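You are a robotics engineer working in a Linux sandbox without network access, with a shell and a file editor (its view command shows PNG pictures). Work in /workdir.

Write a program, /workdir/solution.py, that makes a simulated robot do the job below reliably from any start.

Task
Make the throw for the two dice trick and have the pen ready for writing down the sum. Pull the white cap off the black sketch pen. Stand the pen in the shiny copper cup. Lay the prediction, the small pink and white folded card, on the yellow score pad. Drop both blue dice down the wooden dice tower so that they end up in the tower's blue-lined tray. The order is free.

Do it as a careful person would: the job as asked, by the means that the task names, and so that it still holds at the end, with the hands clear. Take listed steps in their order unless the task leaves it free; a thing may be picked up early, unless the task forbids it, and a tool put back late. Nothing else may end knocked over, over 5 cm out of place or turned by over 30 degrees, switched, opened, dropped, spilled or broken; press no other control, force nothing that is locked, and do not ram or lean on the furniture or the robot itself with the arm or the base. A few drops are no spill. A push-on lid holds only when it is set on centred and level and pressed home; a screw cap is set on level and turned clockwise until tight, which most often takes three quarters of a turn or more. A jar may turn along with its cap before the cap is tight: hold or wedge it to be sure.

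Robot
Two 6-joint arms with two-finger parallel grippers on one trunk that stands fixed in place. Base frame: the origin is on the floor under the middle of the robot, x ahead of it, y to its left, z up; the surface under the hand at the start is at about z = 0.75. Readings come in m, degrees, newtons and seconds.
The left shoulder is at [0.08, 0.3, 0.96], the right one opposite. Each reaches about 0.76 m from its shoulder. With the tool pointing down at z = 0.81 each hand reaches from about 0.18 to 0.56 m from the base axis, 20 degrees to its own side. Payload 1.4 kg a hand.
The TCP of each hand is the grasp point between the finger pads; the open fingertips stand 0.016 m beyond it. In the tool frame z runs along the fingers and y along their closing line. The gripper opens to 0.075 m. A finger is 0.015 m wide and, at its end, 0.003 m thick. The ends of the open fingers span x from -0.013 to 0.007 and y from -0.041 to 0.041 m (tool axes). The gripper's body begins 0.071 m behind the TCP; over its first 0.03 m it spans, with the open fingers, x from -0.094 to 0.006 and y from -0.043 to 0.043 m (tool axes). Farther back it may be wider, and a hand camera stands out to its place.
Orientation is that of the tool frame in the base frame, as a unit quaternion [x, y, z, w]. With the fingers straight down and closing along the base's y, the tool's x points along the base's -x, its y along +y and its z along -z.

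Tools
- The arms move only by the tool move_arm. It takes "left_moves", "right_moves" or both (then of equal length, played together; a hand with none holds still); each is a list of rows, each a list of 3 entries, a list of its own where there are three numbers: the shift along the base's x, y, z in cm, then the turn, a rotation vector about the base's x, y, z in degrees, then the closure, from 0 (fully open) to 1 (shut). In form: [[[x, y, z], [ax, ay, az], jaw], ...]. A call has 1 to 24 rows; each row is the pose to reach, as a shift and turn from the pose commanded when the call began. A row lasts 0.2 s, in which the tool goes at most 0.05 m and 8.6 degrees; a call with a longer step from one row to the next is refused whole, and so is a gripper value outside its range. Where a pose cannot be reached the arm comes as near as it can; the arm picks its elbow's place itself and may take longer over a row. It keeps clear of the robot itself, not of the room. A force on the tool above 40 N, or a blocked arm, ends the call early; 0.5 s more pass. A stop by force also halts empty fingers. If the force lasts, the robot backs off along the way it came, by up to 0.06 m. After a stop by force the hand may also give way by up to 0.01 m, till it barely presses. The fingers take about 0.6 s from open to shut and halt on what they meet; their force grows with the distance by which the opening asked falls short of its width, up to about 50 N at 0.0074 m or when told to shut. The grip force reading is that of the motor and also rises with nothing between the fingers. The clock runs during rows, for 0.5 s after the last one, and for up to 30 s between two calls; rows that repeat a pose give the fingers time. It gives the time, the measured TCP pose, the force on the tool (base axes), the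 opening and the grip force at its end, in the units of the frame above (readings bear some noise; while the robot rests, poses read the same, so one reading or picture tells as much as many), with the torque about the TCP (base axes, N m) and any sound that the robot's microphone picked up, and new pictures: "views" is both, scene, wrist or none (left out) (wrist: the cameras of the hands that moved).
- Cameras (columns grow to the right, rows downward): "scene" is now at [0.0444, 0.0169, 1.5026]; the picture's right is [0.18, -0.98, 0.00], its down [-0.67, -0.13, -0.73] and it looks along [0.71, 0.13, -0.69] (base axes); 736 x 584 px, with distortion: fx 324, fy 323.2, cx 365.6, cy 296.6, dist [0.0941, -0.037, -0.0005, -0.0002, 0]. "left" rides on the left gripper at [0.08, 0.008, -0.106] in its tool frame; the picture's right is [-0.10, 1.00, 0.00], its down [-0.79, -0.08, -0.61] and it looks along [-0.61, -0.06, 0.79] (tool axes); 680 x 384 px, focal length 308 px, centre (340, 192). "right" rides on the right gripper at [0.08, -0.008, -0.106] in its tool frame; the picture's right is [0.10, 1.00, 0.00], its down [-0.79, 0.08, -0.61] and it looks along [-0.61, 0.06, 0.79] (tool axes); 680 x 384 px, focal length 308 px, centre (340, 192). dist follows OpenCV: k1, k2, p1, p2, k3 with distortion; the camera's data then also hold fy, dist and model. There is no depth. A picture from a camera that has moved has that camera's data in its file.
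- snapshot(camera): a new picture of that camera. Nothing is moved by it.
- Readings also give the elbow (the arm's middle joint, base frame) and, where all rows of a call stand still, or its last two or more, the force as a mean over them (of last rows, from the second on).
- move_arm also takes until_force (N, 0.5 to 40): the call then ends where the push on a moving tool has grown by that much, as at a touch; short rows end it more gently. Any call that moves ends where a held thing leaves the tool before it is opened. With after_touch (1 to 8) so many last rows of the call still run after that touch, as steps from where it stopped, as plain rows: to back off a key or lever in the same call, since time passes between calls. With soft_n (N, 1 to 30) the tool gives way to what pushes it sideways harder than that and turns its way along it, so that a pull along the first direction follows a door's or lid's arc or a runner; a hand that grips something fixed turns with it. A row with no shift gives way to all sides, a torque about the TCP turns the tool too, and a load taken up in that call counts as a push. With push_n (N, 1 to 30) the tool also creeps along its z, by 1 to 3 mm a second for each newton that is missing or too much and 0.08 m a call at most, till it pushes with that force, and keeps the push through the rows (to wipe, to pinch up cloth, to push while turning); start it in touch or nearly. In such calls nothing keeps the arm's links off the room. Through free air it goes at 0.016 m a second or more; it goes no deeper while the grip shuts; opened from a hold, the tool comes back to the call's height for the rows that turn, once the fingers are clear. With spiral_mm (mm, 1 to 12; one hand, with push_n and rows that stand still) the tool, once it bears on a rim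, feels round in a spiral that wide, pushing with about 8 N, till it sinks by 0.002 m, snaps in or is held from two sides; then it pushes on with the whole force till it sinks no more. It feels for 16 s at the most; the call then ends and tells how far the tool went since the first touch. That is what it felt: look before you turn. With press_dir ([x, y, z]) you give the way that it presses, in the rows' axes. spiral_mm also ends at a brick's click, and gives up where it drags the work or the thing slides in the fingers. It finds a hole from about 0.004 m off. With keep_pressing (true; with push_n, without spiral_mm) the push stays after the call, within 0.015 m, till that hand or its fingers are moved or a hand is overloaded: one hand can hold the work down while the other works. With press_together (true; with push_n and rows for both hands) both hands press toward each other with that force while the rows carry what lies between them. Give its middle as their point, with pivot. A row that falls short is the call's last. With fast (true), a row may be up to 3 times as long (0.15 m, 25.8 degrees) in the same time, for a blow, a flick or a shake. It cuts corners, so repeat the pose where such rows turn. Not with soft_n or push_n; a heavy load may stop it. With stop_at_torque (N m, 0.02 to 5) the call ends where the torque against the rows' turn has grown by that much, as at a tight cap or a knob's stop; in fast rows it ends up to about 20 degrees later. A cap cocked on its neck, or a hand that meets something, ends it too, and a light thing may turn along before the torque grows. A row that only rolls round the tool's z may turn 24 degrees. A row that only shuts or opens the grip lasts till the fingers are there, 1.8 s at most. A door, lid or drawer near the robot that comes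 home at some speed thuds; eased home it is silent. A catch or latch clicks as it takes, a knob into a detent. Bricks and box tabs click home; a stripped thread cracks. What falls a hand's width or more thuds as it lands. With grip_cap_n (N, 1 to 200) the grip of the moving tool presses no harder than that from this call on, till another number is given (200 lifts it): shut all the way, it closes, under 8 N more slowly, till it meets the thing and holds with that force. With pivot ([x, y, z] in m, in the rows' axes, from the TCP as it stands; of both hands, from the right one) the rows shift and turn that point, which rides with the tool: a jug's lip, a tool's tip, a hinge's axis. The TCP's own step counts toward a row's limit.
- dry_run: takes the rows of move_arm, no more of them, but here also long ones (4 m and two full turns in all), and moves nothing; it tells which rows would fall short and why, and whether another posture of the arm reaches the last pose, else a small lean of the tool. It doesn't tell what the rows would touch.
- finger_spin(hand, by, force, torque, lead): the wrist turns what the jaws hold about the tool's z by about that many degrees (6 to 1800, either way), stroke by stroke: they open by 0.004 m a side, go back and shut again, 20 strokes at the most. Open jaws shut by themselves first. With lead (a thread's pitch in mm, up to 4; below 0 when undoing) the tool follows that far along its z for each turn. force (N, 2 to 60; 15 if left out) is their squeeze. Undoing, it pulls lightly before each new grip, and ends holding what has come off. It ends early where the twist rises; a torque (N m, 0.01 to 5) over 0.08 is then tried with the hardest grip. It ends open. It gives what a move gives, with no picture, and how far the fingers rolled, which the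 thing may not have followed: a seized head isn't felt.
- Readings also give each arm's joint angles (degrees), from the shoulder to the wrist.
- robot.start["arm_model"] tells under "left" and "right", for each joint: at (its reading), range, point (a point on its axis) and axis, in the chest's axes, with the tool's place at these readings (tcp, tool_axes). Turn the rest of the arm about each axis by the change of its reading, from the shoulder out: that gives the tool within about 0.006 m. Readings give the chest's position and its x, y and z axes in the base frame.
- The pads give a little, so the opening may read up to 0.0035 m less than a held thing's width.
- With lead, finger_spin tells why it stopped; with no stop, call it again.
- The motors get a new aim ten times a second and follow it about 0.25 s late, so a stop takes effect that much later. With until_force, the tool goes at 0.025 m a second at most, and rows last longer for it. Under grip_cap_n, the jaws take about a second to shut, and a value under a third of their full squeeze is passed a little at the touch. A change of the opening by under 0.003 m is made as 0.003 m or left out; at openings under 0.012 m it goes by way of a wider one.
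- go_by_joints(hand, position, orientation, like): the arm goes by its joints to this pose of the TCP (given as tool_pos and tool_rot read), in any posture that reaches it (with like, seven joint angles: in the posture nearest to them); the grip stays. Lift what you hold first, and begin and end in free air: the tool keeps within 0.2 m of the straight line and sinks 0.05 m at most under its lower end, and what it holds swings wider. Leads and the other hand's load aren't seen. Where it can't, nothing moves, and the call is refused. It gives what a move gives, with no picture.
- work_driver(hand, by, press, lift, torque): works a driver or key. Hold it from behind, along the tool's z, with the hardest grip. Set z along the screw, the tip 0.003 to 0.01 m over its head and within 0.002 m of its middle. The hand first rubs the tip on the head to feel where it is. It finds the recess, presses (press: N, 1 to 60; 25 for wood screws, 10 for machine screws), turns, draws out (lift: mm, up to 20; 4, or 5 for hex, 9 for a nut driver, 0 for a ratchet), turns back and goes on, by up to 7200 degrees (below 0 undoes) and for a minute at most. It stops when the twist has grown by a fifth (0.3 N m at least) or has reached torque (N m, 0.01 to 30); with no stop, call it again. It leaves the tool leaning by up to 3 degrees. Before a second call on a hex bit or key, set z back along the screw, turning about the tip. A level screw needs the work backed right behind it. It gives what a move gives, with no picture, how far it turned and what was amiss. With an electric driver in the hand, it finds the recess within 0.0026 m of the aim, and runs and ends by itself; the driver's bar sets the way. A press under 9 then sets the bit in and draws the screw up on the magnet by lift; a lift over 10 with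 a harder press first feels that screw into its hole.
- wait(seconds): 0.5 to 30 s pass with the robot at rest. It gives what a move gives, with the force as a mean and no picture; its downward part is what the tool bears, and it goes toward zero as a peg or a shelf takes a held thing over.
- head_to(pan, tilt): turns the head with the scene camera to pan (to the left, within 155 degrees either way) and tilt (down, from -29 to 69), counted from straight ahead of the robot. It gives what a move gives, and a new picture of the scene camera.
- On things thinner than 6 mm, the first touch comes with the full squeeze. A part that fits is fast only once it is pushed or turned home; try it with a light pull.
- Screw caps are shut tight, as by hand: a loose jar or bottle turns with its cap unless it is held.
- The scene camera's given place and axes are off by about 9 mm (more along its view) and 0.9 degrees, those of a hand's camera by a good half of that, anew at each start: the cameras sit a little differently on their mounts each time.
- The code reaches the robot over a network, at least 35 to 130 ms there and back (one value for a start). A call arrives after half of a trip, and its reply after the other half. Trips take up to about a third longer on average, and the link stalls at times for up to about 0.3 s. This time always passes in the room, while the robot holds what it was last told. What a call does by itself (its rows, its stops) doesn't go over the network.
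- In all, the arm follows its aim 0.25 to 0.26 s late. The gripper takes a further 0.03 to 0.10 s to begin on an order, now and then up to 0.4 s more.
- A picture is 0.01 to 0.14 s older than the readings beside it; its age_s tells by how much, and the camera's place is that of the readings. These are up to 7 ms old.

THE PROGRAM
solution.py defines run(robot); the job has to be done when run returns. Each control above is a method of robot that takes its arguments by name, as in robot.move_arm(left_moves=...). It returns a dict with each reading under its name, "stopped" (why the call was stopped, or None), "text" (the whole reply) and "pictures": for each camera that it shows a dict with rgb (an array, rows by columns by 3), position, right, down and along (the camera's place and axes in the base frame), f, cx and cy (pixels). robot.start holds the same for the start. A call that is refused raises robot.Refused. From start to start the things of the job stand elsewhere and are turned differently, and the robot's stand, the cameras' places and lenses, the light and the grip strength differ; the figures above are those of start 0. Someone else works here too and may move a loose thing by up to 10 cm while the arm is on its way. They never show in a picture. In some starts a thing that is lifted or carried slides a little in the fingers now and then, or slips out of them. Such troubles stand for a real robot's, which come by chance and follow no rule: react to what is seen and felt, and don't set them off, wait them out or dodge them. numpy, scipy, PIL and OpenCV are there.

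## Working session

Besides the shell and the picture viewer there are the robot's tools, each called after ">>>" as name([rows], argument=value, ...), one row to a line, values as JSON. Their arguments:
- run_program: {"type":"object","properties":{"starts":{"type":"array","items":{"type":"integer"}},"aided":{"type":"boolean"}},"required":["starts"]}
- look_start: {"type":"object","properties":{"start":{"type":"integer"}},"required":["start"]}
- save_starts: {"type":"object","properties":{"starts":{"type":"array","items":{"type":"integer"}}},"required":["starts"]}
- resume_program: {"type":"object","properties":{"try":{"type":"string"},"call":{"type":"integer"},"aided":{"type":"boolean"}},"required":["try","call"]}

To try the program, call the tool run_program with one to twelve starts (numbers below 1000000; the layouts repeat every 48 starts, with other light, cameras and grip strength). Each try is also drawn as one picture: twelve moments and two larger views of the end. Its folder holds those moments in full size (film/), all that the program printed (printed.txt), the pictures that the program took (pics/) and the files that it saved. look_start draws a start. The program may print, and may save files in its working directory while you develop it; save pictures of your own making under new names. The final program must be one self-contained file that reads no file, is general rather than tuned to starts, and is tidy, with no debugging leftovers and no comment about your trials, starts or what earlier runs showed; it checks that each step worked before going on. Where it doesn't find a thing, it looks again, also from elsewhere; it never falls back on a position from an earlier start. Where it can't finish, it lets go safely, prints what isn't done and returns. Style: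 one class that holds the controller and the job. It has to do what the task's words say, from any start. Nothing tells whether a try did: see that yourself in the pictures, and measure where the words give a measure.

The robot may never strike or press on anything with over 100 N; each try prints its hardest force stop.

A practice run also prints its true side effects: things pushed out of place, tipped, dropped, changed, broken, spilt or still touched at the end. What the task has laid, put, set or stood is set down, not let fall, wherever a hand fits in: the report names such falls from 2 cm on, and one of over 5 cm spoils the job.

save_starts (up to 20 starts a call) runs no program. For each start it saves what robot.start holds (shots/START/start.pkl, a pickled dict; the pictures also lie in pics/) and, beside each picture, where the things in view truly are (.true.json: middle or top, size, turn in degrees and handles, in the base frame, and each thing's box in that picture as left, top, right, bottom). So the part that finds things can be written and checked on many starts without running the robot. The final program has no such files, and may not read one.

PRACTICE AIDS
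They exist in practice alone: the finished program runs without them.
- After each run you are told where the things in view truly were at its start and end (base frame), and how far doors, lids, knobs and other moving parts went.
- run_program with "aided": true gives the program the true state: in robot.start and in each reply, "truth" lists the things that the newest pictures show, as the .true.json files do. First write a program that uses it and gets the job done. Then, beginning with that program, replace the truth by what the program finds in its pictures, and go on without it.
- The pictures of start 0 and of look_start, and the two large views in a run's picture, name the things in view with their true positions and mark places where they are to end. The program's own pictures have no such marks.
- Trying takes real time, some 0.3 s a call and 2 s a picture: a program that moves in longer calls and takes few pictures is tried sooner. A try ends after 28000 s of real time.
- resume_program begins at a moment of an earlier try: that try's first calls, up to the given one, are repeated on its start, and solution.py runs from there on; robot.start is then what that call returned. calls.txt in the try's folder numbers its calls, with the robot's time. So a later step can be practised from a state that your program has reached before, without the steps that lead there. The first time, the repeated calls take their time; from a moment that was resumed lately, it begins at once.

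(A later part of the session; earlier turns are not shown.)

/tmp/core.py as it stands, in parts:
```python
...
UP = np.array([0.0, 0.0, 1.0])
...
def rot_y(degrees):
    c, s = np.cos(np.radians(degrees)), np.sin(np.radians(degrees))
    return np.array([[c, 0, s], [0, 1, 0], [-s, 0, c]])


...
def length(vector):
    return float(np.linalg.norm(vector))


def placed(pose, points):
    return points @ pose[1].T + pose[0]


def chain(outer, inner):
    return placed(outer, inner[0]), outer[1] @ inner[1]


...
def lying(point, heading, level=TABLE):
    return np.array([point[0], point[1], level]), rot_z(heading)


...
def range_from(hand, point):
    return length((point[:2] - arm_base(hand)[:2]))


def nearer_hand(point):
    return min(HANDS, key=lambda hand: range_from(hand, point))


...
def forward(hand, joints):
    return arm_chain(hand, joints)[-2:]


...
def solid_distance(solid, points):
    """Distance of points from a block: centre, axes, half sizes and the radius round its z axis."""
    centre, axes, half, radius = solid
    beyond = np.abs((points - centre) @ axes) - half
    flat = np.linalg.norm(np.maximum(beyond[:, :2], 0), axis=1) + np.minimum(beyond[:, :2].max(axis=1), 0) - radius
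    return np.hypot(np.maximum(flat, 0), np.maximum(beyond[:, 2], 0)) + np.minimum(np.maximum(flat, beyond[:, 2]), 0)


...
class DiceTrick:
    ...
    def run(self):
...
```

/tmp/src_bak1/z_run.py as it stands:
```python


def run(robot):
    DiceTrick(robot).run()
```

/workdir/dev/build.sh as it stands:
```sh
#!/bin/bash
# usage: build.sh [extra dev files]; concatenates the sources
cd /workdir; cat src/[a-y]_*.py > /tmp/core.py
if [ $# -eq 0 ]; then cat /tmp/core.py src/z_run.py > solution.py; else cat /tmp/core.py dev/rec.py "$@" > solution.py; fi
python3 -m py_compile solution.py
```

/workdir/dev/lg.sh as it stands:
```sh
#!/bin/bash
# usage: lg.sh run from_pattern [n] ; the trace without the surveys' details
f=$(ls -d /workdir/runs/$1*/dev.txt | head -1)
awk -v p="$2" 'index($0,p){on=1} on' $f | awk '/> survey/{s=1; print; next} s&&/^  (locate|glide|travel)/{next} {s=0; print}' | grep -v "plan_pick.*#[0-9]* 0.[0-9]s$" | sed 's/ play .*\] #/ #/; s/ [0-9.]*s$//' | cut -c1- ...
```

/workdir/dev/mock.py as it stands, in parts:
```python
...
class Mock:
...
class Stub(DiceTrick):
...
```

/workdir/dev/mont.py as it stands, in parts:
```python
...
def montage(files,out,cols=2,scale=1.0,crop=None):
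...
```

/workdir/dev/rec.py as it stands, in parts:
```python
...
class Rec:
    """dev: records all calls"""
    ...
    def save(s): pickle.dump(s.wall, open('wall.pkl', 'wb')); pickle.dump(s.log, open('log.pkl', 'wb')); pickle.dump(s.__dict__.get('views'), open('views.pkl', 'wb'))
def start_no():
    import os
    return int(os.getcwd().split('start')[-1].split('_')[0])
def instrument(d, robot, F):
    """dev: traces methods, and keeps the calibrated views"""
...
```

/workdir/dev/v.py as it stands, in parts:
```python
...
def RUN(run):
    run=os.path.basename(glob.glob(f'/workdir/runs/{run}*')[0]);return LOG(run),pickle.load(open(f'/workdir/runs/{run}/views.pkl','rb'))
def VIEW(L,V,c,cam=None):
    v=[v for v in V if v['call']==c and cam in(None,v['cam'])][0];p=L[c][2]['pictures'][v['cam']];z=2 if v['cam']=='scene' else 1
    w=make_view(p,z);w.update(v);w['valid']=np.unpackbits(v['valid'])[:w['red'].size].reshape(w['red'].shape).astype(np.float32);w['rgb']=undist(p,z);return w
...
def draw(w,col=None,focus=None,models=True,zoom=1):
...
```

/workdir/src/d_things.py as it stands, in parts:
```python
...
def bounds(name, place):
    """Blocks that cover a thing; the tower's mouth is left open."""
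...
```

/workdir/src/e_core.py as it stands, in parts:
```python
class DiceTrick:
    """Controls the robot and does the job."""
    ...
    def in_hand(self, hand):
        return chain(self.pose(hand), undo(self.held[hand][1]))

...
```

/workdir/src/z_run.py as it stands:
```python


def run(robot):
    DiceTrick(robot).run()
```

```bash
cd /workdir; cat > dev/t_esc.py <<'E'
import sys
ARG=sys.argv[1:];sys.argv=['x','0','0']; exec(open('/workdir/dev/mock.py').read().split("if __name__=='__main__':\n  mode")[0])
ESC=[(-85,-349),(-18,-220),(59,-318),(131,-123),(103,-277),(152,-142),(-151,-208),(27,-255),(-82,-104),(75,-60),(-20,-160),(-110,-180)]
tot=Counter()
for lay in range(int(ARG[0]),int(ARG[1])):
    row=[]
    for i,e in enumerate(ESC):
        rng=np.random.default_rng(lay*100+i);M=Mock(lay,rng,'');d=Stub(M);d.parts={k:v for k,v in d.parts.items() if 'dice' in k}
        p=placed(M.P['tower'],np.array([e[0]*rng.choice([-1,1]),e[1],0])/1e3);del M.P['b die'];M.P['a die']=lying(p,rng.uniform(0,90));M.got['tower']=1;d.delivered['tower']=2
        if p[0]<.26 or any(solid_distance(so,p[None]+.005*UP)[0]<.011 for n in M.P if n!='a die' for so in bounds(n,M.P[n])): row.append('-');continue
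        d.throw_die0=d.throw_die
        out=io.StringIO()
        with contextlib.redirect_stdout(out): d.run()
        ok=M.got['tower']==2;tot[ok]+=1
        row.append('ok' if ok else f"X{range_from(nearer_hand(p),p):.2f}({p[0]:.2f},{p[1]:.2f})")
    print(lay,*row,flush=True)
print(tot)
E
dev/build.sh; export OMP_NUM_THREADS=1; (timeout 570 python3 dev/t_esc.py 0 10 > /tmp/e1.txt 2>&1 &) ; timeout 570 python3 dev/t_esc.py 10 20 > /tmp/e2.txt 2>&1; sleep 5; cat /tmp/e1.txt /tmp/e2.txt
```

```text
0 ok ok ok ok ok ok ok ok ok ok ok ok
1 X0.78(0.74,-0.69) X0.76(0.78,-0.53) X0.77(0.75,-0.65) X0.79(0.85,-0.40) X0.86(0.88,-0.55) ok ok ok X0.74(0.79,-0.40) X0.71(0.77,-0.36) ok X0.80(0.85,-0.46)
10 - ok - ok - ok ok ok ok ok ok ok
11 ok ok X0.76(0.82,-0.21) X0.67(0.72,-0.40) ok ok ok ok X0.62(0.67,-0.37) ok ok X0.69(0.75,-0.34)
12 - ok - ok ok ok ok - ok ok ok -
13 ok ok ok ok ok ok ok ok ok ok ok ok
```

```bash
cd /workdir; pkill -f t_esc; dev/lg.sh 030_start2418 "> lay_card" 110 | grep -v "hand_view\|need\|glide" | head -62
```

```text
 > lay_card  #95
  > inspect card #95
   travel left [510, 329, 884]h5t15 ->  err [1.7, 0.8, -0.9] F [-0.3, 1.3, 0.4] #95
   locate card [view96,view97]  -> True [575, 341, 750]h-148 q=0.85 #97
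  > pick_up card [84] left [2, -3, 26]h-180t21 #98
   grip left 0.048 -> 0.0483  #98
   travel left [573, 342, 826]h32t21 ->  err [0.6, -0.2, 1.6] F [-6.2, -1.4, 0.5] #99
   locate card [view100,view101] [0] -> True [574, 341, 750]h-148 q=0.90 #101
   locate card [view104,view105] [0] -> True [522, 293, 750]h-175 q=0.81 #105
TROUBLE the card has been moved #105
 > clear_up  #106
 > survey  #108
 count_dice view109 -> 2  #109
 > lay_card  #110
  > inspect card #110
   travel left [487, 286, 897]h-1t0 ->  err [-0.7, 0.9, 0.6] F [-5.8, 1.4, -0.9] #110
   locate card [view111,view112]  -> True [523, 293, 750]h-173 q=0.85 #112
  > pick_up card [84] left [-1, -3, 25]h-180t15 #113
   grip left 0.048 -> 0.0483  #113
   travel left [524, 295, 825]h7t15 ->  err [0.8, -0.5, 1.0] F [2.0, -0.1, 0.7] #114
   locate card [view115,view116] [0] -> True [523, 294, 750]h-174 q=0.87 #116
   locate card [view119,view120] [0] -> True [522, 291, 750]h-174 q=0.94 #120
   > close_on left card [522, 293, 774]h6t15 #121
    grip left 0 -> 0.008  #122
  > bring_to left pad  #124
TROUBLE the left hand can't get to the pad #123
 > clear_up  #124
  > set_down left [720] #126
   travel left [401, 49, 825]h-120t15 ->  err [-0.5, 0.1, -0.0] F [0.6, 0.0, 1.9] #126
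   > release left [401, 49, 775]h-120t15 #129
    grip left 0.048 -> 0.048  #130
 > survey  #132
 count_dice view134 -> 2  #134
 > lay_card  #135
  > inspect card #135
   travel left [354, 56, 897]h-12t0 ->  err [0.9, 1.0, -0.3] F [-3.3, 2.7, -0.7] #135
   locate card [view136,view137]  -> True [388, 55, 750]h-126 q=0.78 #137
  > pick_up card [84] left [-4, 0, 23]h0t30 #138
   grip left 0.048 -> 0.048  #138
   travel left [391, 59, 823]h-126t30 ->  err [-1.5, 0.5, -1.9] F [-1.0, -0.3, 0.4] #139
   locate card [view140,view141] [0] -> True [389, 56, 750]h-124 q=0.80 #141
   locate card [view145,view146] [0] -> True [389, 56, 750]h-124 q=0.79 #146
   > close_on left card [391, 59, 773]h-124t30 #147
    grip left 0 -> 0.0088  #148
  > bring_to left pad  #150
   travel left [612, 198, 833]h30t30 ->  err [0.9, 0.1, 0.6] F [-7.2, 1.6, -1.4] #151
   locate pad [view152,view153] [0] -> True [612, 200, 750]h32 q=0.92 #153
   locate pad [view158,view159] [0] -> True [612, 200, 750]h29 q=0.85 #159
  > release left [608, 198, 783]h30t30 #160
   grip left 0.048 -> 0.0475  #161
 > survey  #163
 count_dice view164 -> 2  #164
 share_covered view164 -> 0.1862  #164
 > stand_pen  #165
  > find_pen  #165
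   > inspect pen #165
    travel left [419, 117, 892]h-26t0 ->  err [-1.0, 0.4, -0.9] F [-5.0, 4.2, -0.8] #165
    locate pen [view166,view167]  -> True [458, 39, 750]h95 q=0.69 #167
  > pick_up pen [[0.25,[19, 0, 14]h0t35],[0,[18, 0, 14]h0t40],[0.4,[17, 0, 13]h0t48]] right [18, 0, 14]h0t40 #168
   grip right 0.036 -> 0.036  #168
   travel right [456, 58, 814]h-265t40 ->  err [2.5, -1.2, 1.9] F [-1.5, -2.4, 0.4] #171
   locate pen [view172,view173] [0] -> True [459, 39, 750]h96 q=0.53 #173
```

```bash
cd /workdir; cat dev/t_slide.py | head -30; python3 dev/t_slide.py 030 2>&1 | cut -c1-260 | head -60
```

```text
exec(open('/workdir/dev/v.py').read().split("if __name__")[0])
NM={'die':'blue die','card':'folded card','pen':'sketch pen','barrel':'sketch pen','cap':'pen cap'}
CT={'die':[0,0,.009],'card':[0,0,0],'pen':[.064,0,.005],'barrel':[.064,0,.005],'cap':[0,0,.005]}
for run in sys.argv[1:]:
    L,V=RUN(run);s=run
    # frame offset from the pad/cup/tower
    offs=[]
    for v in V[8:]:
        for t in L[v['call']][2].get('truth',[]):
            for n,k in (('conjuring cup','cup'),('score pad','pad')):
                if t['name'].endswith(n) and k in v['places']: offs.append(np.r_[v['places'][k][0][:2],np.array(t['centre'][:2])])
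    last=None
    for v in V:
        for h,(n,g) in v['held'].items():
            k=n.split()[-1];p=chain(v['poses'][h],undo(g));c=placed(p,np.array(CT[k]))
            T=[t for t in L[v['call']][2].get('truth',[]) if t['name'].endswith(NM[k])]
            if not T or v['cam']=='scene': continue
            t=min(T,key=lambda t:length(t['centre']-c));d=((t['centre']-c)@v['poses'][h][1]*1e3).round().astype(int).tolist()
            if last!=(n,h): s+=f"\n  {n} {h[0]}"
            last=(n,h);s+=f" #{v['call']}{d}w{L[v['call']][2][h+'_width']*1e3:.1f}".replace(', ',',')
    print(s)
030
  first die r #33[8,-5,-14]w17.0 #38[8,-8,-13]w17.0 #82[10,-7,-15]w20.0 #88[10,-10,-14]w20.0
  card l #127[-13,-18,-4]w8.0 #152[9,-19,-13]w8.8 #158[8,-20,-12]w8.5
  pen r #182[5,13,1]w6.7 #185[3,12,0]w6.7
  cap l #191[5,-9,-3]w8.5
  barrel r #191[4,13,2]w6.7 #199[4,12,2]w6.7
  barrel l #210[-9,-1,-6]w7.0 #218[-8,-2,-4]w7.0
```

```bash
cd /workdir; python3 dev/t_slide.py 030_start871 2>&1 | cut -c1-260; cat > /tmp/t.py <<'E'
import pickle,glob,numpy as np
for f in sorted(glob.glob('/workdir/runs/030*/log.pkl')):
    L=pickle.load(open(f,'rb'));s=''
    for i,(n,k,r) in enumerate(L):
        if r.get('pictures') and 'left_width' in r and (0.005<r['left_width']<0.0076 or .005<r['right_width']<.0076):
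            for t in r.get('truth',[]):
                if t['name'].endswith('sketch pen'): s+=f" #{i}:{t['tilt']}"
    print(f.split('/')[-2],s)
E
python3 /tmp/t.py
```

```text
030_start871
  second die r #32[3,0,-9]w17.0 #38[5,-4,-8]w17.0
  first die l #61[3,-9,-1]w20.0 #69[240,-86,-15]w19.8
  card l #92[-2,8,-9]w7.8 #100[-2,6,-9]w7.8
  pen r #124[6,3,-1]w6.7 #128[6,4,-1]w6.7
  cap l #134[-2,-5,5]w8.5
  barrel r #134[6,4,0]w6.7 #143[6,4,0]w6.7
  barrel l #152[-1,0,4]w6.7 #156[-1,-1,5]w6.7
030_start12  #120:90 #124:90 #131:92 #141:92 #150:3 #154:3
030_start1509  #175:90 #179:90 #185:90 #193:90 #203:1 #207:1
030_start203635  #93:90 #100:90 #126:90 #130:90 #137:92 #146:92 #155:3 #160:3
030_start2418  #182:90 #185:90 #191:91 #199:91 #210:2 #218:2
030_start24824  #123:90 #127:90 #134:90 #142:90 #151:1 #155:1
030_start3710  #122:90 #126:90 #135:93 #143:93 #153:3 #157:4
030_start871  #124:90 #128:90 #134:91 #143:91 #152:2 #156:2
030_start96150  #129:90 #133:90 #140:94 #148:94 #157:3 #163:4
```

```bash
cd /workdir; cat > dev/exp13.py <<'E'
CASES = {820: ('card', 'travel', 'card on'), 972: ('barrel', 'travel', 'pen'), 4803: ('pen', 13, 'pen'), 4805: ('pen', 5, 'pen'),
         4809: ('cap', 'cross', 'pen'), 4810: ('barrel', 'other', 'pen'), 4813: ('barrel', 18, 'pen'), 4816: ('barrel', 'travel', 'pen')}
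def run(robot):
    robot = Rec(robot); LOGF = open('dev.txt', 'w')
    thing, phase, part = CASES[start_no()]
    d = DiceTrick(robot); instrument(d, robot, LOGF)
    d.parts = {k: v for k, v in d.parts.items() if part in k}
    send = d.send; state = {'done': False}; rng = np.random.default_rng(start_no())
    def drop(hand):
        print('slip', thing, phase, d.in_hand(hand)[0].round(3))
        d.closure[hand] = 0.6; send(hand, [d.aim[hand]] * 2); d.closure[hand] = 1.0; send(hand, [d.aim[hand]] * 2)
        return 'injected slip'
    def slipping(hand, aims, **o):
        far = length(forward(hand, aims[-1])[0] - forward(hand, d.aim[hand])[0]); stack = [f.name for f in traceback.extract_stack()]
        mine = hand in d.held and d.held[hand][0].endswith(thing) and d.closure[hand] == 1
        if not state['done']:
            if mine and (phase == 'travel' and far > .11 or phase == 'cross' and 'cross' in stack):
                state['done'] = True; send(hand, aims[:max(2, int(len(aims) * rng.uniform(0.25, 0.7)))]); return drop(hand)
            if phase == 'other' and 'set_down' in stack:
                state['done'] = True; drop('right')
            if mine and thing == 'pen' and phase in (5, 13):
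                state['done'] = True; n, g = d.held[hand]; pv = np.array([.024, 0, .004])
                d.held[hand] = n, chain((pv - rot_y(phase) @ pv, rot_y(phase)), g)
        return send(hand, aims, **o)
    d.send = slipping
    if phase == 18:
        ps = d.plan_standing; pv = np.array([.092, 0, .005])
        d.plan_standing = lambda g: ps(chain((pv - rot_y(-phase) @ pv, rot_y(-phase)), g))
    try:
        d.run()
    except Exception:
        LOGF.write(traceback.format_exc()); print(traceback.format_exc()[-300:])
    finally:
        robot.save(); LOGF.close()
E
dev/build.sh dev/exp13.py; rm -f runs/027*/log.pkl runs/01[89]*/log.pkl.bak; python3 -c "print([s%48 for s in (820,972,4803,4805,4809,4810,4813,4816)])"
```

```text
[4, 12, 3, 5, 9, 10, 13, 16]
```

>>> run_program(starts=[820,972,4803,4805,4809,4810,4813,4816])

```text
start 820: the program ran to its end; ended at 258 s after 67 calls; force stops 0; side effects: folded card was dropped, not set down; folded card was let fall 5 cm into its place; picture: runs/031_start820/film.png
truly, at the start (base frame, m): black sketch pen middle [0.345, 0.144, 0.755], turned -85.0 degrees; copper cup top [0.365, 0.37, 0.754], turned -45.0 degrees; folded card middle [0.444, 0.37, 0.75], turned 93.0 degrees; score pad middle [0.63, 0.17, 0.754], turned -108.0 degrees; blue die middle [0.494, -0.049, 0.759], turned -162.0 degrees; dice tower middle [0.566, -0.239, 0.865], turned -38.0 degrees; blue die middle [0.514, 0.031, 0.759], turned 93.0 degrees; conjuring cup middle [0.365, 0.37, 0.79], turned -45.0 degrees; folded card leaf middle [0.451, 0.371, 0.764], turned to 0.3 degrees (shut -50.0, open 120.0); pen cap middle [0.34, 0.201, 0.755], turned -85.0 degrees; paper drawer middle [0.429, -0.5,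 0.643], slid to 0.0 (shut 0.0, open 0.3); card box tongue middle [0.794, -0.186, 0.769], turned to -7.0 degrees (shut 0.0, open 95.0); card box flap middle [0.793, -0.185, 0.758], turned to 37.0 degrees (shut 0.0, open 90.0)
truly, at the end (base frame, m): black sketch pen middle [0.345, 0.144, 0.755], turned -85.0 degrees; folded card middle [0.58, 0.25, 0.757], turned 104.0 degrees; score pad middle [0.63, 0.17, 0.754], turned -108.0 degrees; blue die middle [0.494, -0.049, 0.759], turned -162.0 degrees; dice tower middle [0.566, -0.239, 0.865], turned -38.0 degrees; blue die middle [0.514, 0.031, 0.759], turned 93.0 degrees; conjuring cup middle [0.364, 0.37, 0.79], turned -45.0 degrees; dice tray middle [0.345, 0.785, 0.769], turned -88.0 degrees; dice drawer middle [0.429, 0.6, 0.643], slid to 0.0 (shut 0.0, open 0.3); coin middle [0.46, -0.75, 0.751], turned -90.0 degrees; paper drawer middle [0.429, -0.5, 0.643], slid to 0.0 (shut 0.0, open 0.3); coin middle [0.485, -0.722, 0.751], turned -10.0 degrees; white die middle [0.5, 0.75, 0.758], turned -78.0 degrees; coin middle [0.472, -0.782, 0.751], turned -50.0 degrees; pen cap middle [0.34, 0.201, 0.755], turned -85.0 degrees; white die middle [0.535, 0.695, 0.758], turned -40.0 degrees
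truly, parts that move: folded card leaf turns from -50 (shut) to 120 (open) degrees: 0.3 at the start, -2.1 to 1.2 on the way, -2.1 at the end; paper drawer slides from 0 (shut) to 300 (open) mm: 0 at the start, 0 to 0 on the way, 0 at the end; card box tongue turns from 0 (shut) to 95 (open) degrees: -7 at the start, -7 to -7 on the way, -7 at the end; card box flap turns from 0 (shut) to 90 (open) degrees: 37 at the start, 37 to 37 on the way, 37 at the end; dice drawer slides from 0 (shut) to 300 (open) mm: 0 at the start, 0 to 0 on the way, 0 at the end; dice cage turns from 0 (shut) to 180 (open) degrees: 0 at the start, 0 to 0 on the way, 0 at the end; card box right tab turns from 90 (shut) to 95 (open) degrees: 80 at the start, 80 to 80 on the way, 80 at the end
slip card travel [0.578 0.244 0.804]
Setback: the left arm was stopped: injected slip
Setback: no hand can take the card
Setback: no hand can take the card
Setback: no hand can take the card
Setback: no hand can take the card
Setback: no hand can take the card
Setback: no hand can take the card
Setback: no hand can take the card
NOT done: the card on the pad

start 972: the program ran to its end; ended at 397 s after 149 calls; force stops 0; side effects: none; picture: runs/031_start972/film.png
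truly, at the start (base frame, m): black sketch pen middle [0.345, 0.094, 0.755], turned -85.0 degrees; folded card middle [0.378, 0.356, 0.75], turned 126.0 degrees; score pad middle [0.549, 0.103, 0.754], turned -80.0 degrees; blue die middle [0.458, -0.128, 0.759], turned -160.0 degrees; dice tower middle [0.467, -0.302, 0.865], turned -60.0 degrees; blue die middle [0.642, -0.134, 0.759], turned -80.0 degrees; folded card leaf middle [0.384, 0.361, 0.764], turned to 0.3 degrees (shut -50.0, open 120.0); conjuring cup middle [0.309, 0.246, 0.79], turned 50.0 degrees; pen cap middle [0.34, 0.151, 0.755], turned -85.0 degrees; dice drawer middle [0.429, 0.55, 0.643], slid to 0.0 (shut 0.0, open 0.3); paper drawer middle [0.429, -0.55, 0.643], slid to 0.0 (shut 0.0, open 0.3); white die middle [0.535, 0.645, 0.758], turned -40.0 degrees
truly, at the end (base frame, m): black sketch pen middle [0.307, 0.247, 0.818], turned -141.0 degrees; folded card middle [0.378, 0.356, 0.75], turned 126.0 degrees; score pad middle [0.549, 0.103, 0.754], turned -80.0 degrees; blue die middle [0.458, -0.128, 0.759], turned -160.0 degrees; dice tower middle [0.467, -0.302, 0.865], turned -60.0 degrees; blue die middle [0.642, -0.134, 0.759], turned -80.0 degrees; dice tray middle [0.345, 0.735, 0.769], turned -88.0 degrees; folded card leaf middle [0.384, 0.361, 0.764], turned to 0.3 degrees (shut -50.0, open 120.0); conjuring cup middle [0.309, 0.246, 0.79], turned 50.0 degrees; paper drawer middle [0.429, -0.55, 0.643], slid to 0.0 (shut 0.0, open 0.3); dice drawer middle [0.429, 0.55, 0.643], slid to 0.0 (shut 0.0, open 0.3); white die middle [0.5, 0.7, 0.758], turned -78.0 degrees; white die middle [0.535, 0.645, 0.758], turned -40.0 degrees; coin middle [0.46, -0.8, 0.751], turned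 -90.0 degrees
truly, parts that move: folded card leaf turns from -50 (shut) to 120 (open) degrees: 0.3 at the start, 0.3 to 0.3 on the way, 0.3 at the end; dice drawer slides from 0 (shut) to 300 (open) mm: 0 at the start, 0 to 0 on the way, 0 at the end; paper drawer slides from 0 (shut) to 300 (open) mm: 0 at the start, 0 to 0 on the way, 0 at the end; card box tongue turns from 0 (shut) to 95 (open) degrees: -7 at the start, -7 to -7 on the way, -7 at the end; card box flap turns from 0 (shut) to 90 (open) degrees: 37 at the start, 37 to 37 on the way, 37 at the end; number nine tile turns from 0 (shut) to 118 (open) degrees: -0 at the start, -0 to -0 on the way, -0 at the end
slip barrel travel [0.33  0.145 0.852]
Setback: the left arm was stopped: injected slip
Done: the cap off the pen and the pen in the cup

start 4803: the program ran to its end; ended at 295 s after 118 calls; force stops 0; side effects: none; picture: runs/031_start4803/film.png
truly, at the start (base frame, m): black sketch pen middle [0.395, 0.094, 0.755], turned -85.0 degrees; copper cup top [0.444, 0.274, 0.754], turned -100.0 degrees; folded card middle [0.53, 0.216, 0.75], turned -170.0 degrees; score pad middle [0.664, 0.194, 0.754], turned 114.0 degrees; blue die middle [0.427, -0.042, 0.759], turned -93.0 degrees; dice tower middle [0.546, -0.247, 0.865], turned -133.0 degrees; blue die middle [0.56, 0.069, 0.759], turned -114.0 degrees; conjuring cup middle [0.444, 0.274, 0.79], turned -100.0 degrees; folded card leaf middle [0.529, 0.223, 0.764], turned to 0.3 degrees (shut -50.0, open 120.0); pen cap middle [0.39, 0.151, 0.755], turned -85.0 degrees; dice drawer middle [0.479, 0.55, 0.643], slid to 0.0 (shut 0.0, open 0.3); paper drawer middle [0.479, -0.55, 0.643], slid to 0.0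 (shut 0.0, open 0.3); white die middle [0.585, 0.645, 0.758], turned -40.0 degrees
truly, at the end (base frame, m): black sketch pen middle [0.444, 0.279, 0.818], turned 98.0 degrees; folded card middle [0.53, 0.216, 0.75], turned -170.0 degrees; score pad middle [0.664, 0.194, 0.754], turned 114.0 degrees; blue die middle [0.427, -0.042, 0.759], turned -93.0 degrees; dice tower middle [0.546, -0.247, 0.865], turned -133.0 degrees; blue die middle [0.56, 0.069, 0.759], turned -114.0 degrees; dice tray middle [0.395, 0.735, 0.769], turned -88.0 degrees; conjuring cup middle [0.444, 0.274, 0.79], turned -100.0 degrees
truly, parts that move: folded card leaf turns from -50 (shut) to 120 (open) degrees: 0.3 at the start, 0.3 to 0.3 on the way, 0.3 at the end; dice drawer slides from 0 (shut) to 300 (open) mm: 0 at the start, 0 to 0 on the way, 0 at the end; paper drawer slides from 0 (shut) to 300 (open) mm: 0 at the start, 0 to 0 on the way, 0 at the end; card box tongue turns from 0 (shut) to 95 (open) degrees: -7 at the start, -7 to -7 on the way, -7 at the end; card box flap turns from 0 (shut) to 90 (open) degrees: 37 at the start, 37 to 37 on the way, 37 at the end
Setback: the left hand missed the cap
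Done: the cap off the pen and the pen in the cup

start 4805: the program ran to its end; ended at 222 s after 84 calls; force stops 0; side effects: none; picture: runs/031_start4805/film.png
truly, at the start (base frame, m): black sketch pen middle [0.395, 0.044, 0.755], turned -85.0 degrees; folded card middle [0.49, 0.09, 0.75], turned -155.0 degrees; score pad middle [0.635, 0.203, 0.754], turned 90.0 degrees; blue die middle [0.458, -0.056, 0.759], turned 126.0 degrees; dice tower middle [0.601, -0.247, 0.865], turned -107.0 degrees; blue die middle [0.653, -0.044, 0.759], turned -161.0 degrees; conjuring cup middle [0.389, 0.186, 0.79], turned 121.0 degrees; pen cap middle [0.39, 0.101, 0.755], turned -85.0 degrees; folded card leaf middle [0.487, 0.096, 0.764], turned to 0.3 degrees (shut -50.0, open 120.0); dice drawer middle [0.479, 0.5, 0.643], slid to 0.0 (shut 0.0, open 0.3); white die middle [0.585, 0.595, 0.758], turned -40.0 degrees; paper drawer middle [0.479, -0.6, 0.643], slid to 0.0 (shut 0.0, open 0.3); white die middle [0.55, 0.65, 0.758], turned -78.0 degrees; dice tray middle [0.395, 0.685, 0.769], turned -88.0 degrees; white die middle [0.615, 0.65, 0.758], turned -110.0 degrees
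truly, at the end (base frame, m): black sketch pen middle [0.396, 0.208, 0.814], turned -134.0 degrees; copper cup top [0.389, 0.186, 0.754], turned 121.0 degrees; folded card middle [0.49, 0.09, 0.75], turned -155.0 degrees; score pad middle [0.635, 0.203, 0.754], turned 90.0 degrees; blue die middle [0.458, -0.056, 0.759], turned 126.0 degrees; dice tower middle [0.601, -0.247, 0.865], turned -107.0 degrees; blue die middle [0.653, -0.044, 0.759], turned -161.0 degrees; dice tray middle [0.395, 0.685, 0.769], turned -88.0 degrees; white die middle [0.55, 0.65, 0.758], turned -78.0 degrees; dice drawer middle [0.479, 0.5, 0.643], slid to 0.0 (shut 0.0, open 0.3); white die middle [0.585, 0.595, 0.758], turned -40.0 degrees; conjuring cup middle [0.389, 0.186, 0.79], turned 121.0 degrees
truly, parts that move: folded card leaf turns from -50 (shut) to 120 (open) degrees: 0.3 at the start, 0.3 to 0.3 on the way, 0.3 at the end; dice drawer slides from 0 (shut) to 300 (open) mm: 0 at the start, 0 to 0 on the way, 0 at the end; paper drawer slides from 0 (shut) to 300 (open) mm: 0 at the start, 0 to 0 on the way, 0 at the end; card box tongue turns from 0 (shut) to 95 (open) degrees: -7 at the start, -7 to -7 on the way, -7 at the end; card box flap turns from 0 (shut) to 90 (open) degrees: 37 at the start, 37 to 37 on the way, 37 at the end
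Done: the cap off the pen and the pen in the cup

start 4809: the program ran to its end; ended at 271 s after 101 calls; force stops 0; side effects: none; picture: runs/031_start4809/film.png
truly, at the start (base frame, m): black sketch pen middle [0.345, 0.144, 0.755], turned -85.0 degrees; folded card middle [0.457, 0.293, 0.75], turned -50.0 degrees; score pad middle [0.654, 0.107, 0.754], turned 137.0 degrees; blue die middle [0.459, 0.159, 0.759], turned 101.0 degrees; dice tower middle [0.503, -0.29, 0.865], turned -136.0 degrees; blue die middle [0.502, 0.05, 0.759], turned -105.0 degrees; folded card leaf middle [0.452, 0.289, 0.764], turned to 0.3 degrees (shut -50.0, open 120.0); conjuring cup middle [0.301, 0.359, 0.79], turned 77.0 degrees; pen cap middle [0.34, 0.201, 0.755], turned -85.0 degrees; paper drawer middle [0.429, -0.5, 0.643], slid to 0.0 (shut 0.0, open 0.3)
truly, at the end (base frame, m): black sketch pen middle [0.298, 0.36, 0.818], turned -116.0 degrees; folded card middle [0.457, 0.293, 0.75], turned -50.0 degrees; score pad middle [0.654, 0.107, 0.754], turned 137.0 degrees; blue die middle [0.459, 0.159, 0.759], turned 101.0 degrees; dice tower middle [0.503, -0.29, 0.865], turned -136.0 degrees; blue die middle [0.502, 0.05, 0.759], turned -105.0 degrees; conjuring cup middle [0.301, 0.359, 0.79], turned 77.0 degrees; dice tray middle [0.345, 0.785, 0.769], turned -88.0 degrees; dice drawer middle [0.429, 0.6, 0.643], slid to 0.0 (shut 0.0, open 0.3); coin middle [0.46, -0.75, 0.751], turned -90.0 degrees; pen cap middle [0.391, 0.248, 0.755], turned 11.0 degrees; paper drawer middle [0.429, -0.5, 0.643], slid to 0.0 (shut 0.0, open 0.3); folded card leaf middle [0.452, 0.289, 0.764], turned to 0.3 degrees (shut -50.0, open 120.0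); coin middle [0.485, -0.722, 0.751], turned -10.0 degrees; white die middle [0.5, 0.75, 0.758], turned -78.0 degrees; white die middle [0.535, 0.695, 0.758], turned -40.0 degrees
truly, parts that move: folded card leaf turns from -50 (shut) to 120 (open) degrees: 0.3 at the start, 0.3 to 0.3 on the way, 0.3 at the end; paper drawer slides from 0 (shut) to 300 (open) mm: 0 at the start, 0 to 0 on the way, 0 at the end; dice drawer slides from 0 (shut) to 300 (open) mm: 0 at the start, 0 to 0 on the way, 0 at the end; card box tongue turns from 0 (shut) to 95 (open) degrees: -7 at the start, -7 to -7 on the way, -7 at the end; card box flap turns from 0 (shut) to 90 (open) degrees: 37 at the start, 37 to 37 on the way, 37 at the end; card box right tab turns from 90 (shut) to 95 (open) degrees: 80 at the start, 80 to 80 on the way, 80 at the end
slip cap cross [0.402 0.218 0.835]
Setback: the left arm was stopped: injected slip
Done: the cap off the pen and the pen in the cup

start 4810: the program ran to its end; ended at 370 s after 135 calls; force stops 0; side effects: none; picture: runs/031_start4810/film.png
truly, at the start (base frame, m): black sketch pen middle [0.345, 0.094, 0.755], turned -85.0 degrees; folded card middle [0.496, 0.291, 0.75], turned -71.0 degrees; score pad middle [0.538, 0.067, 0.754], turned -72.0 degrees; blue die middle [0.398, -0.063, 0.759], turned -93.0 degrees; dice tower middle [0.513, -0.266, 0.865], turned -128.0 degrees; blue die middle [0.657, 0.02, 0.759], turned 118.0 degrees; conjuring cup middle [0.304, 0.322, 0.79], turned 8.0 degrees; folded card leaf middle [0.489, 0.289, 0.764], turned to 0.3 degrees (shut -50.0, open 120.0); pen cap middle [0.34, 0.151, 0.755], turned -85.0 degrees; dice drawer middle [0.429, 0.55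, 0.643], slid to 0.0 (shut 0.0, open 0.3); white die middle [0.535, 0.645, 0.758], turned -40.0 degrees; card box tongue middle [0.794, -0.236, 0.769], turned to -7.0 degrees (shut 0.0, open 95.0); card box flap middle [0.793, -0.235, 0.758], turned to 37.0 degrees (shut 0.0, open 90.0); card box middle [0.824, -0.277, 0.76], turned -144.0 degrees
truly, at the end (base frame, m): black sketch pen middle [0.303, 0.298, 0.815], turned -119.0 degrees; folded card middle [0.496, 0.291, 0.75], turned -71.0 degrees; score pad middle [0.604, 0.106, 0.754], turned -73.0 degrees; blue die middle [0.398, -0.063, 0.759], turned -93.0 degrees; dice tower middle [0.513, -0.266, 0.865], turned -128.0 degrees; blue die middle [0.657, 0.02, 0.759], turned 118.0 degrees; conjuring cup middle [0.304, 0.322, 0.79], turned 8.0 degrees; dice tray middle [0.345, 0.735, 0.769], turned -88.0 degrees; dice drawer middle [0.429, 0.55, 0.643], slid to 0.0 (shut 0.0, open 0.3); paper drawer middle [0.429, -0.55, 0.643], slid to 0.0 (shut 0.0, open 0.3); white die middle [0.5, 0.7, 0.758], turned -78.0 degrees; white die middle [0.535, 0.645, 0.758], turned -40.0 degrees; coin middle [0.46, -0.8, 0.751], turned -90.0 degrees
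truly, parts that move: folded card leaf turns from -50 (shut) to 120 (open) degrees: 0.3 at the start, 0.3 to 0.3 on the way, 0.3 at the end; dice drawer slides from 0 (shut) to 300 (open) mm: 0 at the start, 0 to 0 on the way, 0 at the end; card box tongue turns from 0 (shut) to 95 (open) degrees: -7 at the start, -7 to -7 on the way, -7 at the end; card box flap turns from 0 (shut) to 90 (open) degrees: 37 at the start, 37 to 37 on the way, 37 at the end; paper drawer slides from 0 (shut) to 300 (open) mm: 0 at the start, 0 to 0 on the way, 0 at the end
slip barrel other [ 0.367 -0.077  0.8  ]
Setback: the left hand missed the barrel
Setback: the barrel has been moved
Setback: the barrel has been moved
Done: the cap off the pen and the pen in the cup

start 4813: the program ran to its end; ended at 453 s after 169 calls; force stops 0; side effects: copper cup tipped; copper cup was pushed out of place; picture: runs/031_start4813/film.png
truly, at the start (base frame, m): black sketch pen middle [0.445, 0.044, 0.755], turned -85.0 degrees; copper cup top [0.359, 0.101, 0.754], turned -54.0 degrees; score pad middle [0.659, 0.034, 0.754], turned 6.0 degrees; blue die middle [0.599, -0.084, 0.759], turned 133.0 degrees; dice tower middle [0.615, -0.374, 0.865], turned -155.0 degrees; blue die middle [0.761, -0.121, 0.759], turned -137.0 degrees; conjuring cup middle [0.359, 0.101, 0.79], turned -54.0 degrees; pen cap middle [0.44, 0.101, 0.755], turned -85.0 degrees; folded card leaf middle [0.564, 0.168, 0.764], turned to 0.3 degrees (shut -50.0, open 120.0); dice drawer middle [0.529, 0.5, 0.643], slid to 0.0 (shut 0.0, open 0.3); white die middle [0.635, 0.595, 0.758], turned -40.0 degrees; dice tray middle [0.445, 0.685, 0.769], turned -88.0 degrees; paper drawer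 middle [0.529, -0.6, 0.643], slid to 0.0 (shut 0.0, open 0.3); white die middle [0.6, 0.65, 0.758], turned -78.0 degrees
truly, at the end (base frame, m): black sketch pen middle [0.476, -0.141, 0.754], turned 31.0 degrees; copper cup top [0.39, 0.12, 0.774], turned -47.0 degrees; folded card middle [0.571, 0.172, 0.75], turned -60.0 degrees; score pad middle [0.659, 0.034, 0.754], turned 6.0 degrees; blue die middle [0.599, -0.084, 0.759], turned 133.0 degrees; dice tower middle [0.615, -0.374, 0.865], turned -155.0 degrees; blue die middle [0.761, -0.121, 0.759], turned -137.0 degrees; dice tray middle [0.445, 0.685, 0.769], turned -88.0 degrees
truly, parts that move: folded card leaf turns from -50 (shut) to 120 (open) degrees: 0.3 at the start, 0.3 to 0.3 on the way, 0.3 at the end; dice drawer slides from 0 (shut) to 300 (open) mm: 0 at the start, 0 to 0 on the way, 0 at the end; paper drawer slides from 0 (shut) to 300 (open) mm: 0 at the start, 0 to 0 on the way, 0 at the end; card box tongue turns from 0 (shut) to 95 (open) degrees: -7 at the start, -7 to -7 on the way, -7 at the end; card box flap turns from 0 (shut) to 90 (open) degrees: 37 at the start, 37 to 37 on the way, 37 at the end
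Setback: the left hand can't get to the cup
Setback: the cup is nowhere to be seen
Setback: the barrel is not where it was seen
Setback: the cup is nowhere to be seen
NOT done: the cap off the pen and the pen in the cup

start 4816: the program ran to its end; ended at 298 s after 117 calls; force stops 0; side effects: none; picture: runs/031_start4816/film.png
truly, at the start (base frame, m): black sketch pen middle [0.395, 0.144, 0.755], turned -85.0 degrees; copper cup top [0.537, 0.302, 0.754], turned -3.0 degrees; folded card middle [0.526, 0.384, 0.75], turned 64.0 degrees; score pad middle [0.674, 0.137, 0.754], turned -178.0 degrees; blue die middle [0.528, 0.068, 0.759], turned -163.0 degrees; dice tower middle [0.562, -0.244, 0.865], turned -178.0 degrees; blue die middle [0.684, -0.015, 0.759], turned 100.0 degrees; pen cap middle [0.39, 0.201, 0.755], turned -85.0 degrees; conjuring cup middle [0.537, 0.302, 0.79], turned -3.0 degrees; folded card leaf middle [0.532, 0.381, 0.764], turned to 0.3 degrees (shut -50.0, open 120.0); paper drawer middle [0.479, -0.5, 0.643], slid to 0.0 (shut 0.0, open 0.3)
truly, at the end (base frame, m): black sketch pen middle [0.539, 0.306, 0.818], turned 55.0 degrees; copper cup top [0.537, 0.302, 0.754], turned -3.0 degrees; folded card middle [0.526, 0.384, 0.75], turned 64.0 degrees; score pad middle [0.674, 0.137, 0.754], turned -178.0 degrees; blue die middle [0.528, 0.068, 0.759], turned -163.0 degrees; dice tower middle [0.562, -0.244, 0.865], turned -178.0 degrees; blue die middle [0.684, -0.015, 0.759], turned 100.0 degrees; dice tray middle [0.395, 0.785, 0.769], turned -88.0 degrees; dice drawer middle [0.479, 0.6, 0.643], slid to 0.0 (shut 0.0, open 0.3); folded card leaf middle [0.532, 0.381, 0.764], turned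 to 0.3 degrees (shut -50.0, open 120.0); pen cap middle [0.353, 0.198, 0.755], turned -143.0 degrees
truly, parts that move: folded card leaf turns from -50 (shut) to 120 (open) degrees: 0.3 at the start, 0.3 to 0.3 on the way, 0.3 at the end; paper drawer slides from 0 (shut) to 300 (open) mm: 0 at the start, 0 to 0 on the way, 0 at the end; dice drawer slides from 0 (shut) to 300 (open) mm: 0 at the start, 0 to 0 on the way, 0 at the end; card box tongue turns from 0 (shut) to 95 (open) degrees: -7 at the start, -7 to -7 on the way, -7 at the end; card box flap turns from 0 (shut) to 90 (open) degrees: 37 at the start, 37 to 37 on the way, 37 at the end
slip barrel travel [ 0.452 -0.005  0.81 ]
Setback: the left arm was stopped: injected slip
Done: the cap off the pen and the pen in the cup
```

```bash
cd /workdir; dev/lg.sh 031_start4813 "> bring_to left cup" 50 | grep -v "hand_view\|need" | head -34; echo; dev/lg.sh 031_start820 "TROUBLE" 22 | grep -v "hand_view\|need"; grep "locate card" runs/031_start820/dev.txt | head; dev/lg.sh 031_start4810 "TROUBLE" 150 | grep  "TROUB\|locate\|>" | head -40
```

```text
  > bring_to left cup  0.096 #60
   travel left [362, 101, 954]h80t53 ->  err [0.5, -0.0, -1.3] F [-1.0, 0.3, 1.3] #62
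   locate cup [view63,view64] [0] -> True [362, 99, 750]h0 q=0.87 #64
   glide left [362, 103, 954]h80t53 ->  err [-0.8, -0.0, -1.3] F [-3.2, -0.1, 0.1] #65
   glide left [362, 103, 870]h80t53 ->  err [-0.4, -0.1, -0.5] F [-0.1, 0.0, 1.8] #66
   locate cup [view67,view68] [0] -> True [361, 80, 750]h0 q=0.78 #68
   glide left [362, 103, 954]h80t53 ->  err [-0.0, 1.3, -0.8] F [0.2, -0.5, -2.1] #69
   travel left [358, 78, 954]h-140t53 ->  err [-0.5, 0.6, -1.5] F [-1.5, 1.4, 0.8] #71
   locate cup [view72,view73] [0] -> False [361, 80, 750]h0 q=0.26 #73
   glide left [358, 78, 954]h-140t53 ->  err [0.7, -0.7, 1.1] F [0.0, 1.1, -0.7] #74
   glide left [358, 78, 870]h-140t53 ->  err [0.1, -1.2, 0.8] F [-1.4, 1.4, -1.7] #77
   locate cup [view78,view79] [0] -> True [364, 96, 750]h0 q=0.92 #79
   glide left [358, 78, 954]h-140t53 ->  err [0.4, 1.2, -0.6] F [0.0, 0.4, -1.4] #80
   travel left [360, 94, 954]h-140t53 ->  err [-0.9, 0.3, -2.1] F [-0.1, -3.1, 0.2] #81
   locate cup [view82,view83] [0] -> False [364, 96, 750]h0 q=0.31 #83
   glide left [360, 94, 954]h-140t53 ->  err [-0.5, -0.8, 0.7] F [1.0, -3.4, -0.9] #84
   glide left [360, 94, 870]h-140t53 ->  err [0.0, -0.5, 0.3] F [-0.5, -0.9, 1.5] #85
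   locate cup [view86,view87] [0] -> True [376, 110, 750]h0 q=0.81 #87
   glide left [360, 94, 954]h-140t53 ->  err [0.8, 0.9, -1.3] F [-0.4, -0.8, -2.9] #88
   travel left [373, 108, 954]h-140t53 ->  err [-0.3, -0.8, -2.9] F [0.6, -5.0, -1.0] #89
   locate cup [view90,view91] [0] -> False [376, 110, 750]h0 q=0.28 #91
   glide left [373, 108, 954]h-140t53 ->  err [-0.6, -0.2, -1.0] F [-1.1, -2.1, -1.3] #94
   glide left [373, 108, 870]h-140t53 ->  err [0.4, 0.3, 1.5] F [-1.5, 3.8, 1.1] #96
   locate cap [view97,view98] -> True [519, 96, 750]h121 q=0.76 #98
   locate cup [view97,view98] [0] -> True [389, 123, 750]h0 q=0.65 #98
   glide left [373, 108, 954]h-140t53 ->  err [0.7, -0.5, -0.6] F [-0.3, 0.3, -1.9] #99
TROUBLE the left hand can't get to the cup #99
 > clear_up  #100
  > set_down left [720] #101
   travel left [455, -115, 826]h-60t55 ->  err [-1.0, 0.4, 0.5] F [0.5, -0.3, 1.1] #102
   glide left [455, -115, 791]h-60t55 ->  err [-0.3, -0.8, 0.9] F [-0.3, 0.0, 0.4] #105
   > release left [455, -115, 776]h-60t55 #106
    glide left [455, -115, 776]h-60t55 0.25 ->  err [-1.9, 1.0, -1.2] F [-0.9, 0.6, 1.5] #106
    grip left 0.036 -> 0.0357  #107

TROUBLE the left arm was stopped: injected slip #33
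 > clear_up  #34
  grip left 0.04 -> 0.04  #35
 > survey  #36
 > lay_card  #38
   travel left [379, 324, 933]h34t0 ->  err [-2.1, -0.3, -0.5] F [-4.4, -0.3, -1.5] #38
   locate card [view39] -> False - #39
   travel left [562, 344, 913]h6t15 ->  err [-0.0, 0.3, 0.4] F [-13.3, -0.8, -3.5] #40
   locate card [view41] -> False - #41
   travel left [544, 77, 881]h7t30 ->  err [-0.8, 0.6, -2.4] F [6.2, -2.7, 0.9] #42
   locate card [view43] -> False - #43
   travel left [392, 108, 878]h-29t0 ->  err [-1.6, 0.4, -3.1] F [6.2, -2.5, 0.3] #44
   locate card [view45] -> False - #45
   travel right [381, -162, 888]h21t0 ->  err [0.1, 0.9, -0.5] F [-1.5, -1.3, 0.4] #47
   locate card [view48] -> False - #48
   travel right [447, -197, 932]h13t30 ->  err [-2.3, -1.1, -2.0] F [0.4, 1.0, -2.1] #49
  locate card [view4] -> True [432, 371, 750]h83 q=0.79 #4 1.3s
  locate card [view16] -> True [429, 373, 750]h82 q=0.79 #16 1.2s
   locate card [view18,view19]  -> True [431, 372, 750]h-96 q=0.82 #19 1.8s
   locate card [view22,view23] [0] -> True [428, 372, 750]h-87 q=0.88 #23 0.8s
   locate card [view26,view27] [0] -> True [427, 374, 750]h-87 q=0.83 #27 0.8s
  locate card [view37] -> False - #37 1.3s
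   locate card [view39] -> False - #39 1.4s
   locate card [view41] -> False - #41 0.9s
   locate card [view43] -> False - #43 1.0s
   locate card [view45] -> False - #45 1.1s
TROUBLE the left hand missed the barrel #62
 > clear_up  #63
  grip right 0.04 -> 0.0401  #64
  glide right [365, -62, 853]h-270t40 ->  err [-0.1, -0.7, -2.1] F [0.3, -0.3, -2.9] #65
 > survey  #66
 > stand_pen  #71
  > find_pen  #71
   > need cup barrel #71
   > inspect barrel #71
    travel right [336, -15, 879]h18t0 ->  err [-1.9, 1.3, 0.5] F [-0.2, 0.3, 2.0] #71
    hand_view right True -> view72 #72
    locate barrel [view72,view73]  -> True [363, -80, 750]h90 q=0.70 #73
  > pick_up barrel [[0.25,[19, 0, 14]h0t35],[0,[18, 0, 14]h0t40],[0.4,[17, 0, 13]h0t48]] right [18, 0, 14]h0t40 #74
   grip right 0.036 -> 0.036  #74
   travel right [363, -62, 814]h-270t40 ->  err [-0.4, -0.7, -2.1] F [1.6, 1.8, -0.8] #75
   hand_view right True -> view76 #76
   locate card [view76,view77] -> False [500, 292, 750]h-69 q=0.23 #77
   locate barrel [view76,view77] [0] -> True [364, -152, 750]h91 q=0.49 #77
TROUBLE the barrel has been moved #77
 > clear_up  #78
  glide right [361, -63, 852]h-270t40 ->  err [-1.4, -0.0, -2.2] F [-1.2, 0.2, -2.5] #79
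 > survey  #80
 > stand_pen  #83
  > find_pen  #83
   > need cup barrel #83
   > inspect barrel #83
    travel right [336, -15, 880]h18t0 ->  err [-1.0, 0.7, 1.2] F [0.2, 1.2, 1.9] #83
    hand_view right True -> view84 #84
    locate barrel [view84,view85]  -> True [363, -80, 750]h90 q=0.70 #85
  > pick_up barrel [[0.25,[19, 0, 14]h0t35],[0,[18, 0, 14]h0t40],[0.4,[17, 0, 13]h0t48]] right [19, 0, 14]h0t35 #86
   grip right 0.036 -> 0.036  #86
   travel right [363, -61, 814]h-270t35 ->  err [-1.4, -1.3, -0.8] F [3.7, 1.9, -1.4] #87
   hand_view right True -> view88 #88
   locate barrel [view88,view89] [0] -> True [361, -116, 750]h89 q=0.51 #89
TROUBLE the barrel has been moved #89
 > clear_up  #90
  glide right [362, -62, 854]h-270t35 ->  err [-0.1, -0.6, -0.4] F [-1.2, 0.7, -2.1] #91
 > survey  #92
 > stand_pen  #95
  > find_pen  #95
```

```bash
cd /workdir; python3 dev/v.py 031_start4813 63 67 72 78 2>&1 | tail -2; cp view/a.png view/b.png; python3 - <<'E'
exec(open('/workdir/dev/v.py').read().split("if __name__")[0])
L,V=RUN('031_start820');ims=[draw(VIEW(L,V,41)),draw(VIEW(L,V,37),focus='pad',zoom=2)]
L,V=RUN('031_start4810');ims+=[draw(VIEW(L,V,76)),draw(VIEW(L,V,76),'thin')]
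montage(ims,'view/a.png',2)
E
grep "locate card" runs/031_start820/dev.txt | tail -12
```

```text
   locate card [view43] -> False - #43 1.0s
   locate card [view45] -> False - #45 1.1s
   locate card [view48] -> False - #48 1.0s
   locate card [view50] -> False - #50 1.2s
   locate card [view52] -> True [805, -177, 750]h-142 q=0.60 #52 1.4s
  locate card [view55] -> False - #55 0.9s
  locate card [view57] -> False - #57 1.2s
  locate card [view59] -> False - #59 1.2s
  locate card [view61] -> False - #61 1.0s
  locate card [view63] -> False - #63 1.2s
  locate card [view65] -> False - #65 0.9s
  locate card [view67] -> False - #67 1.1s
```

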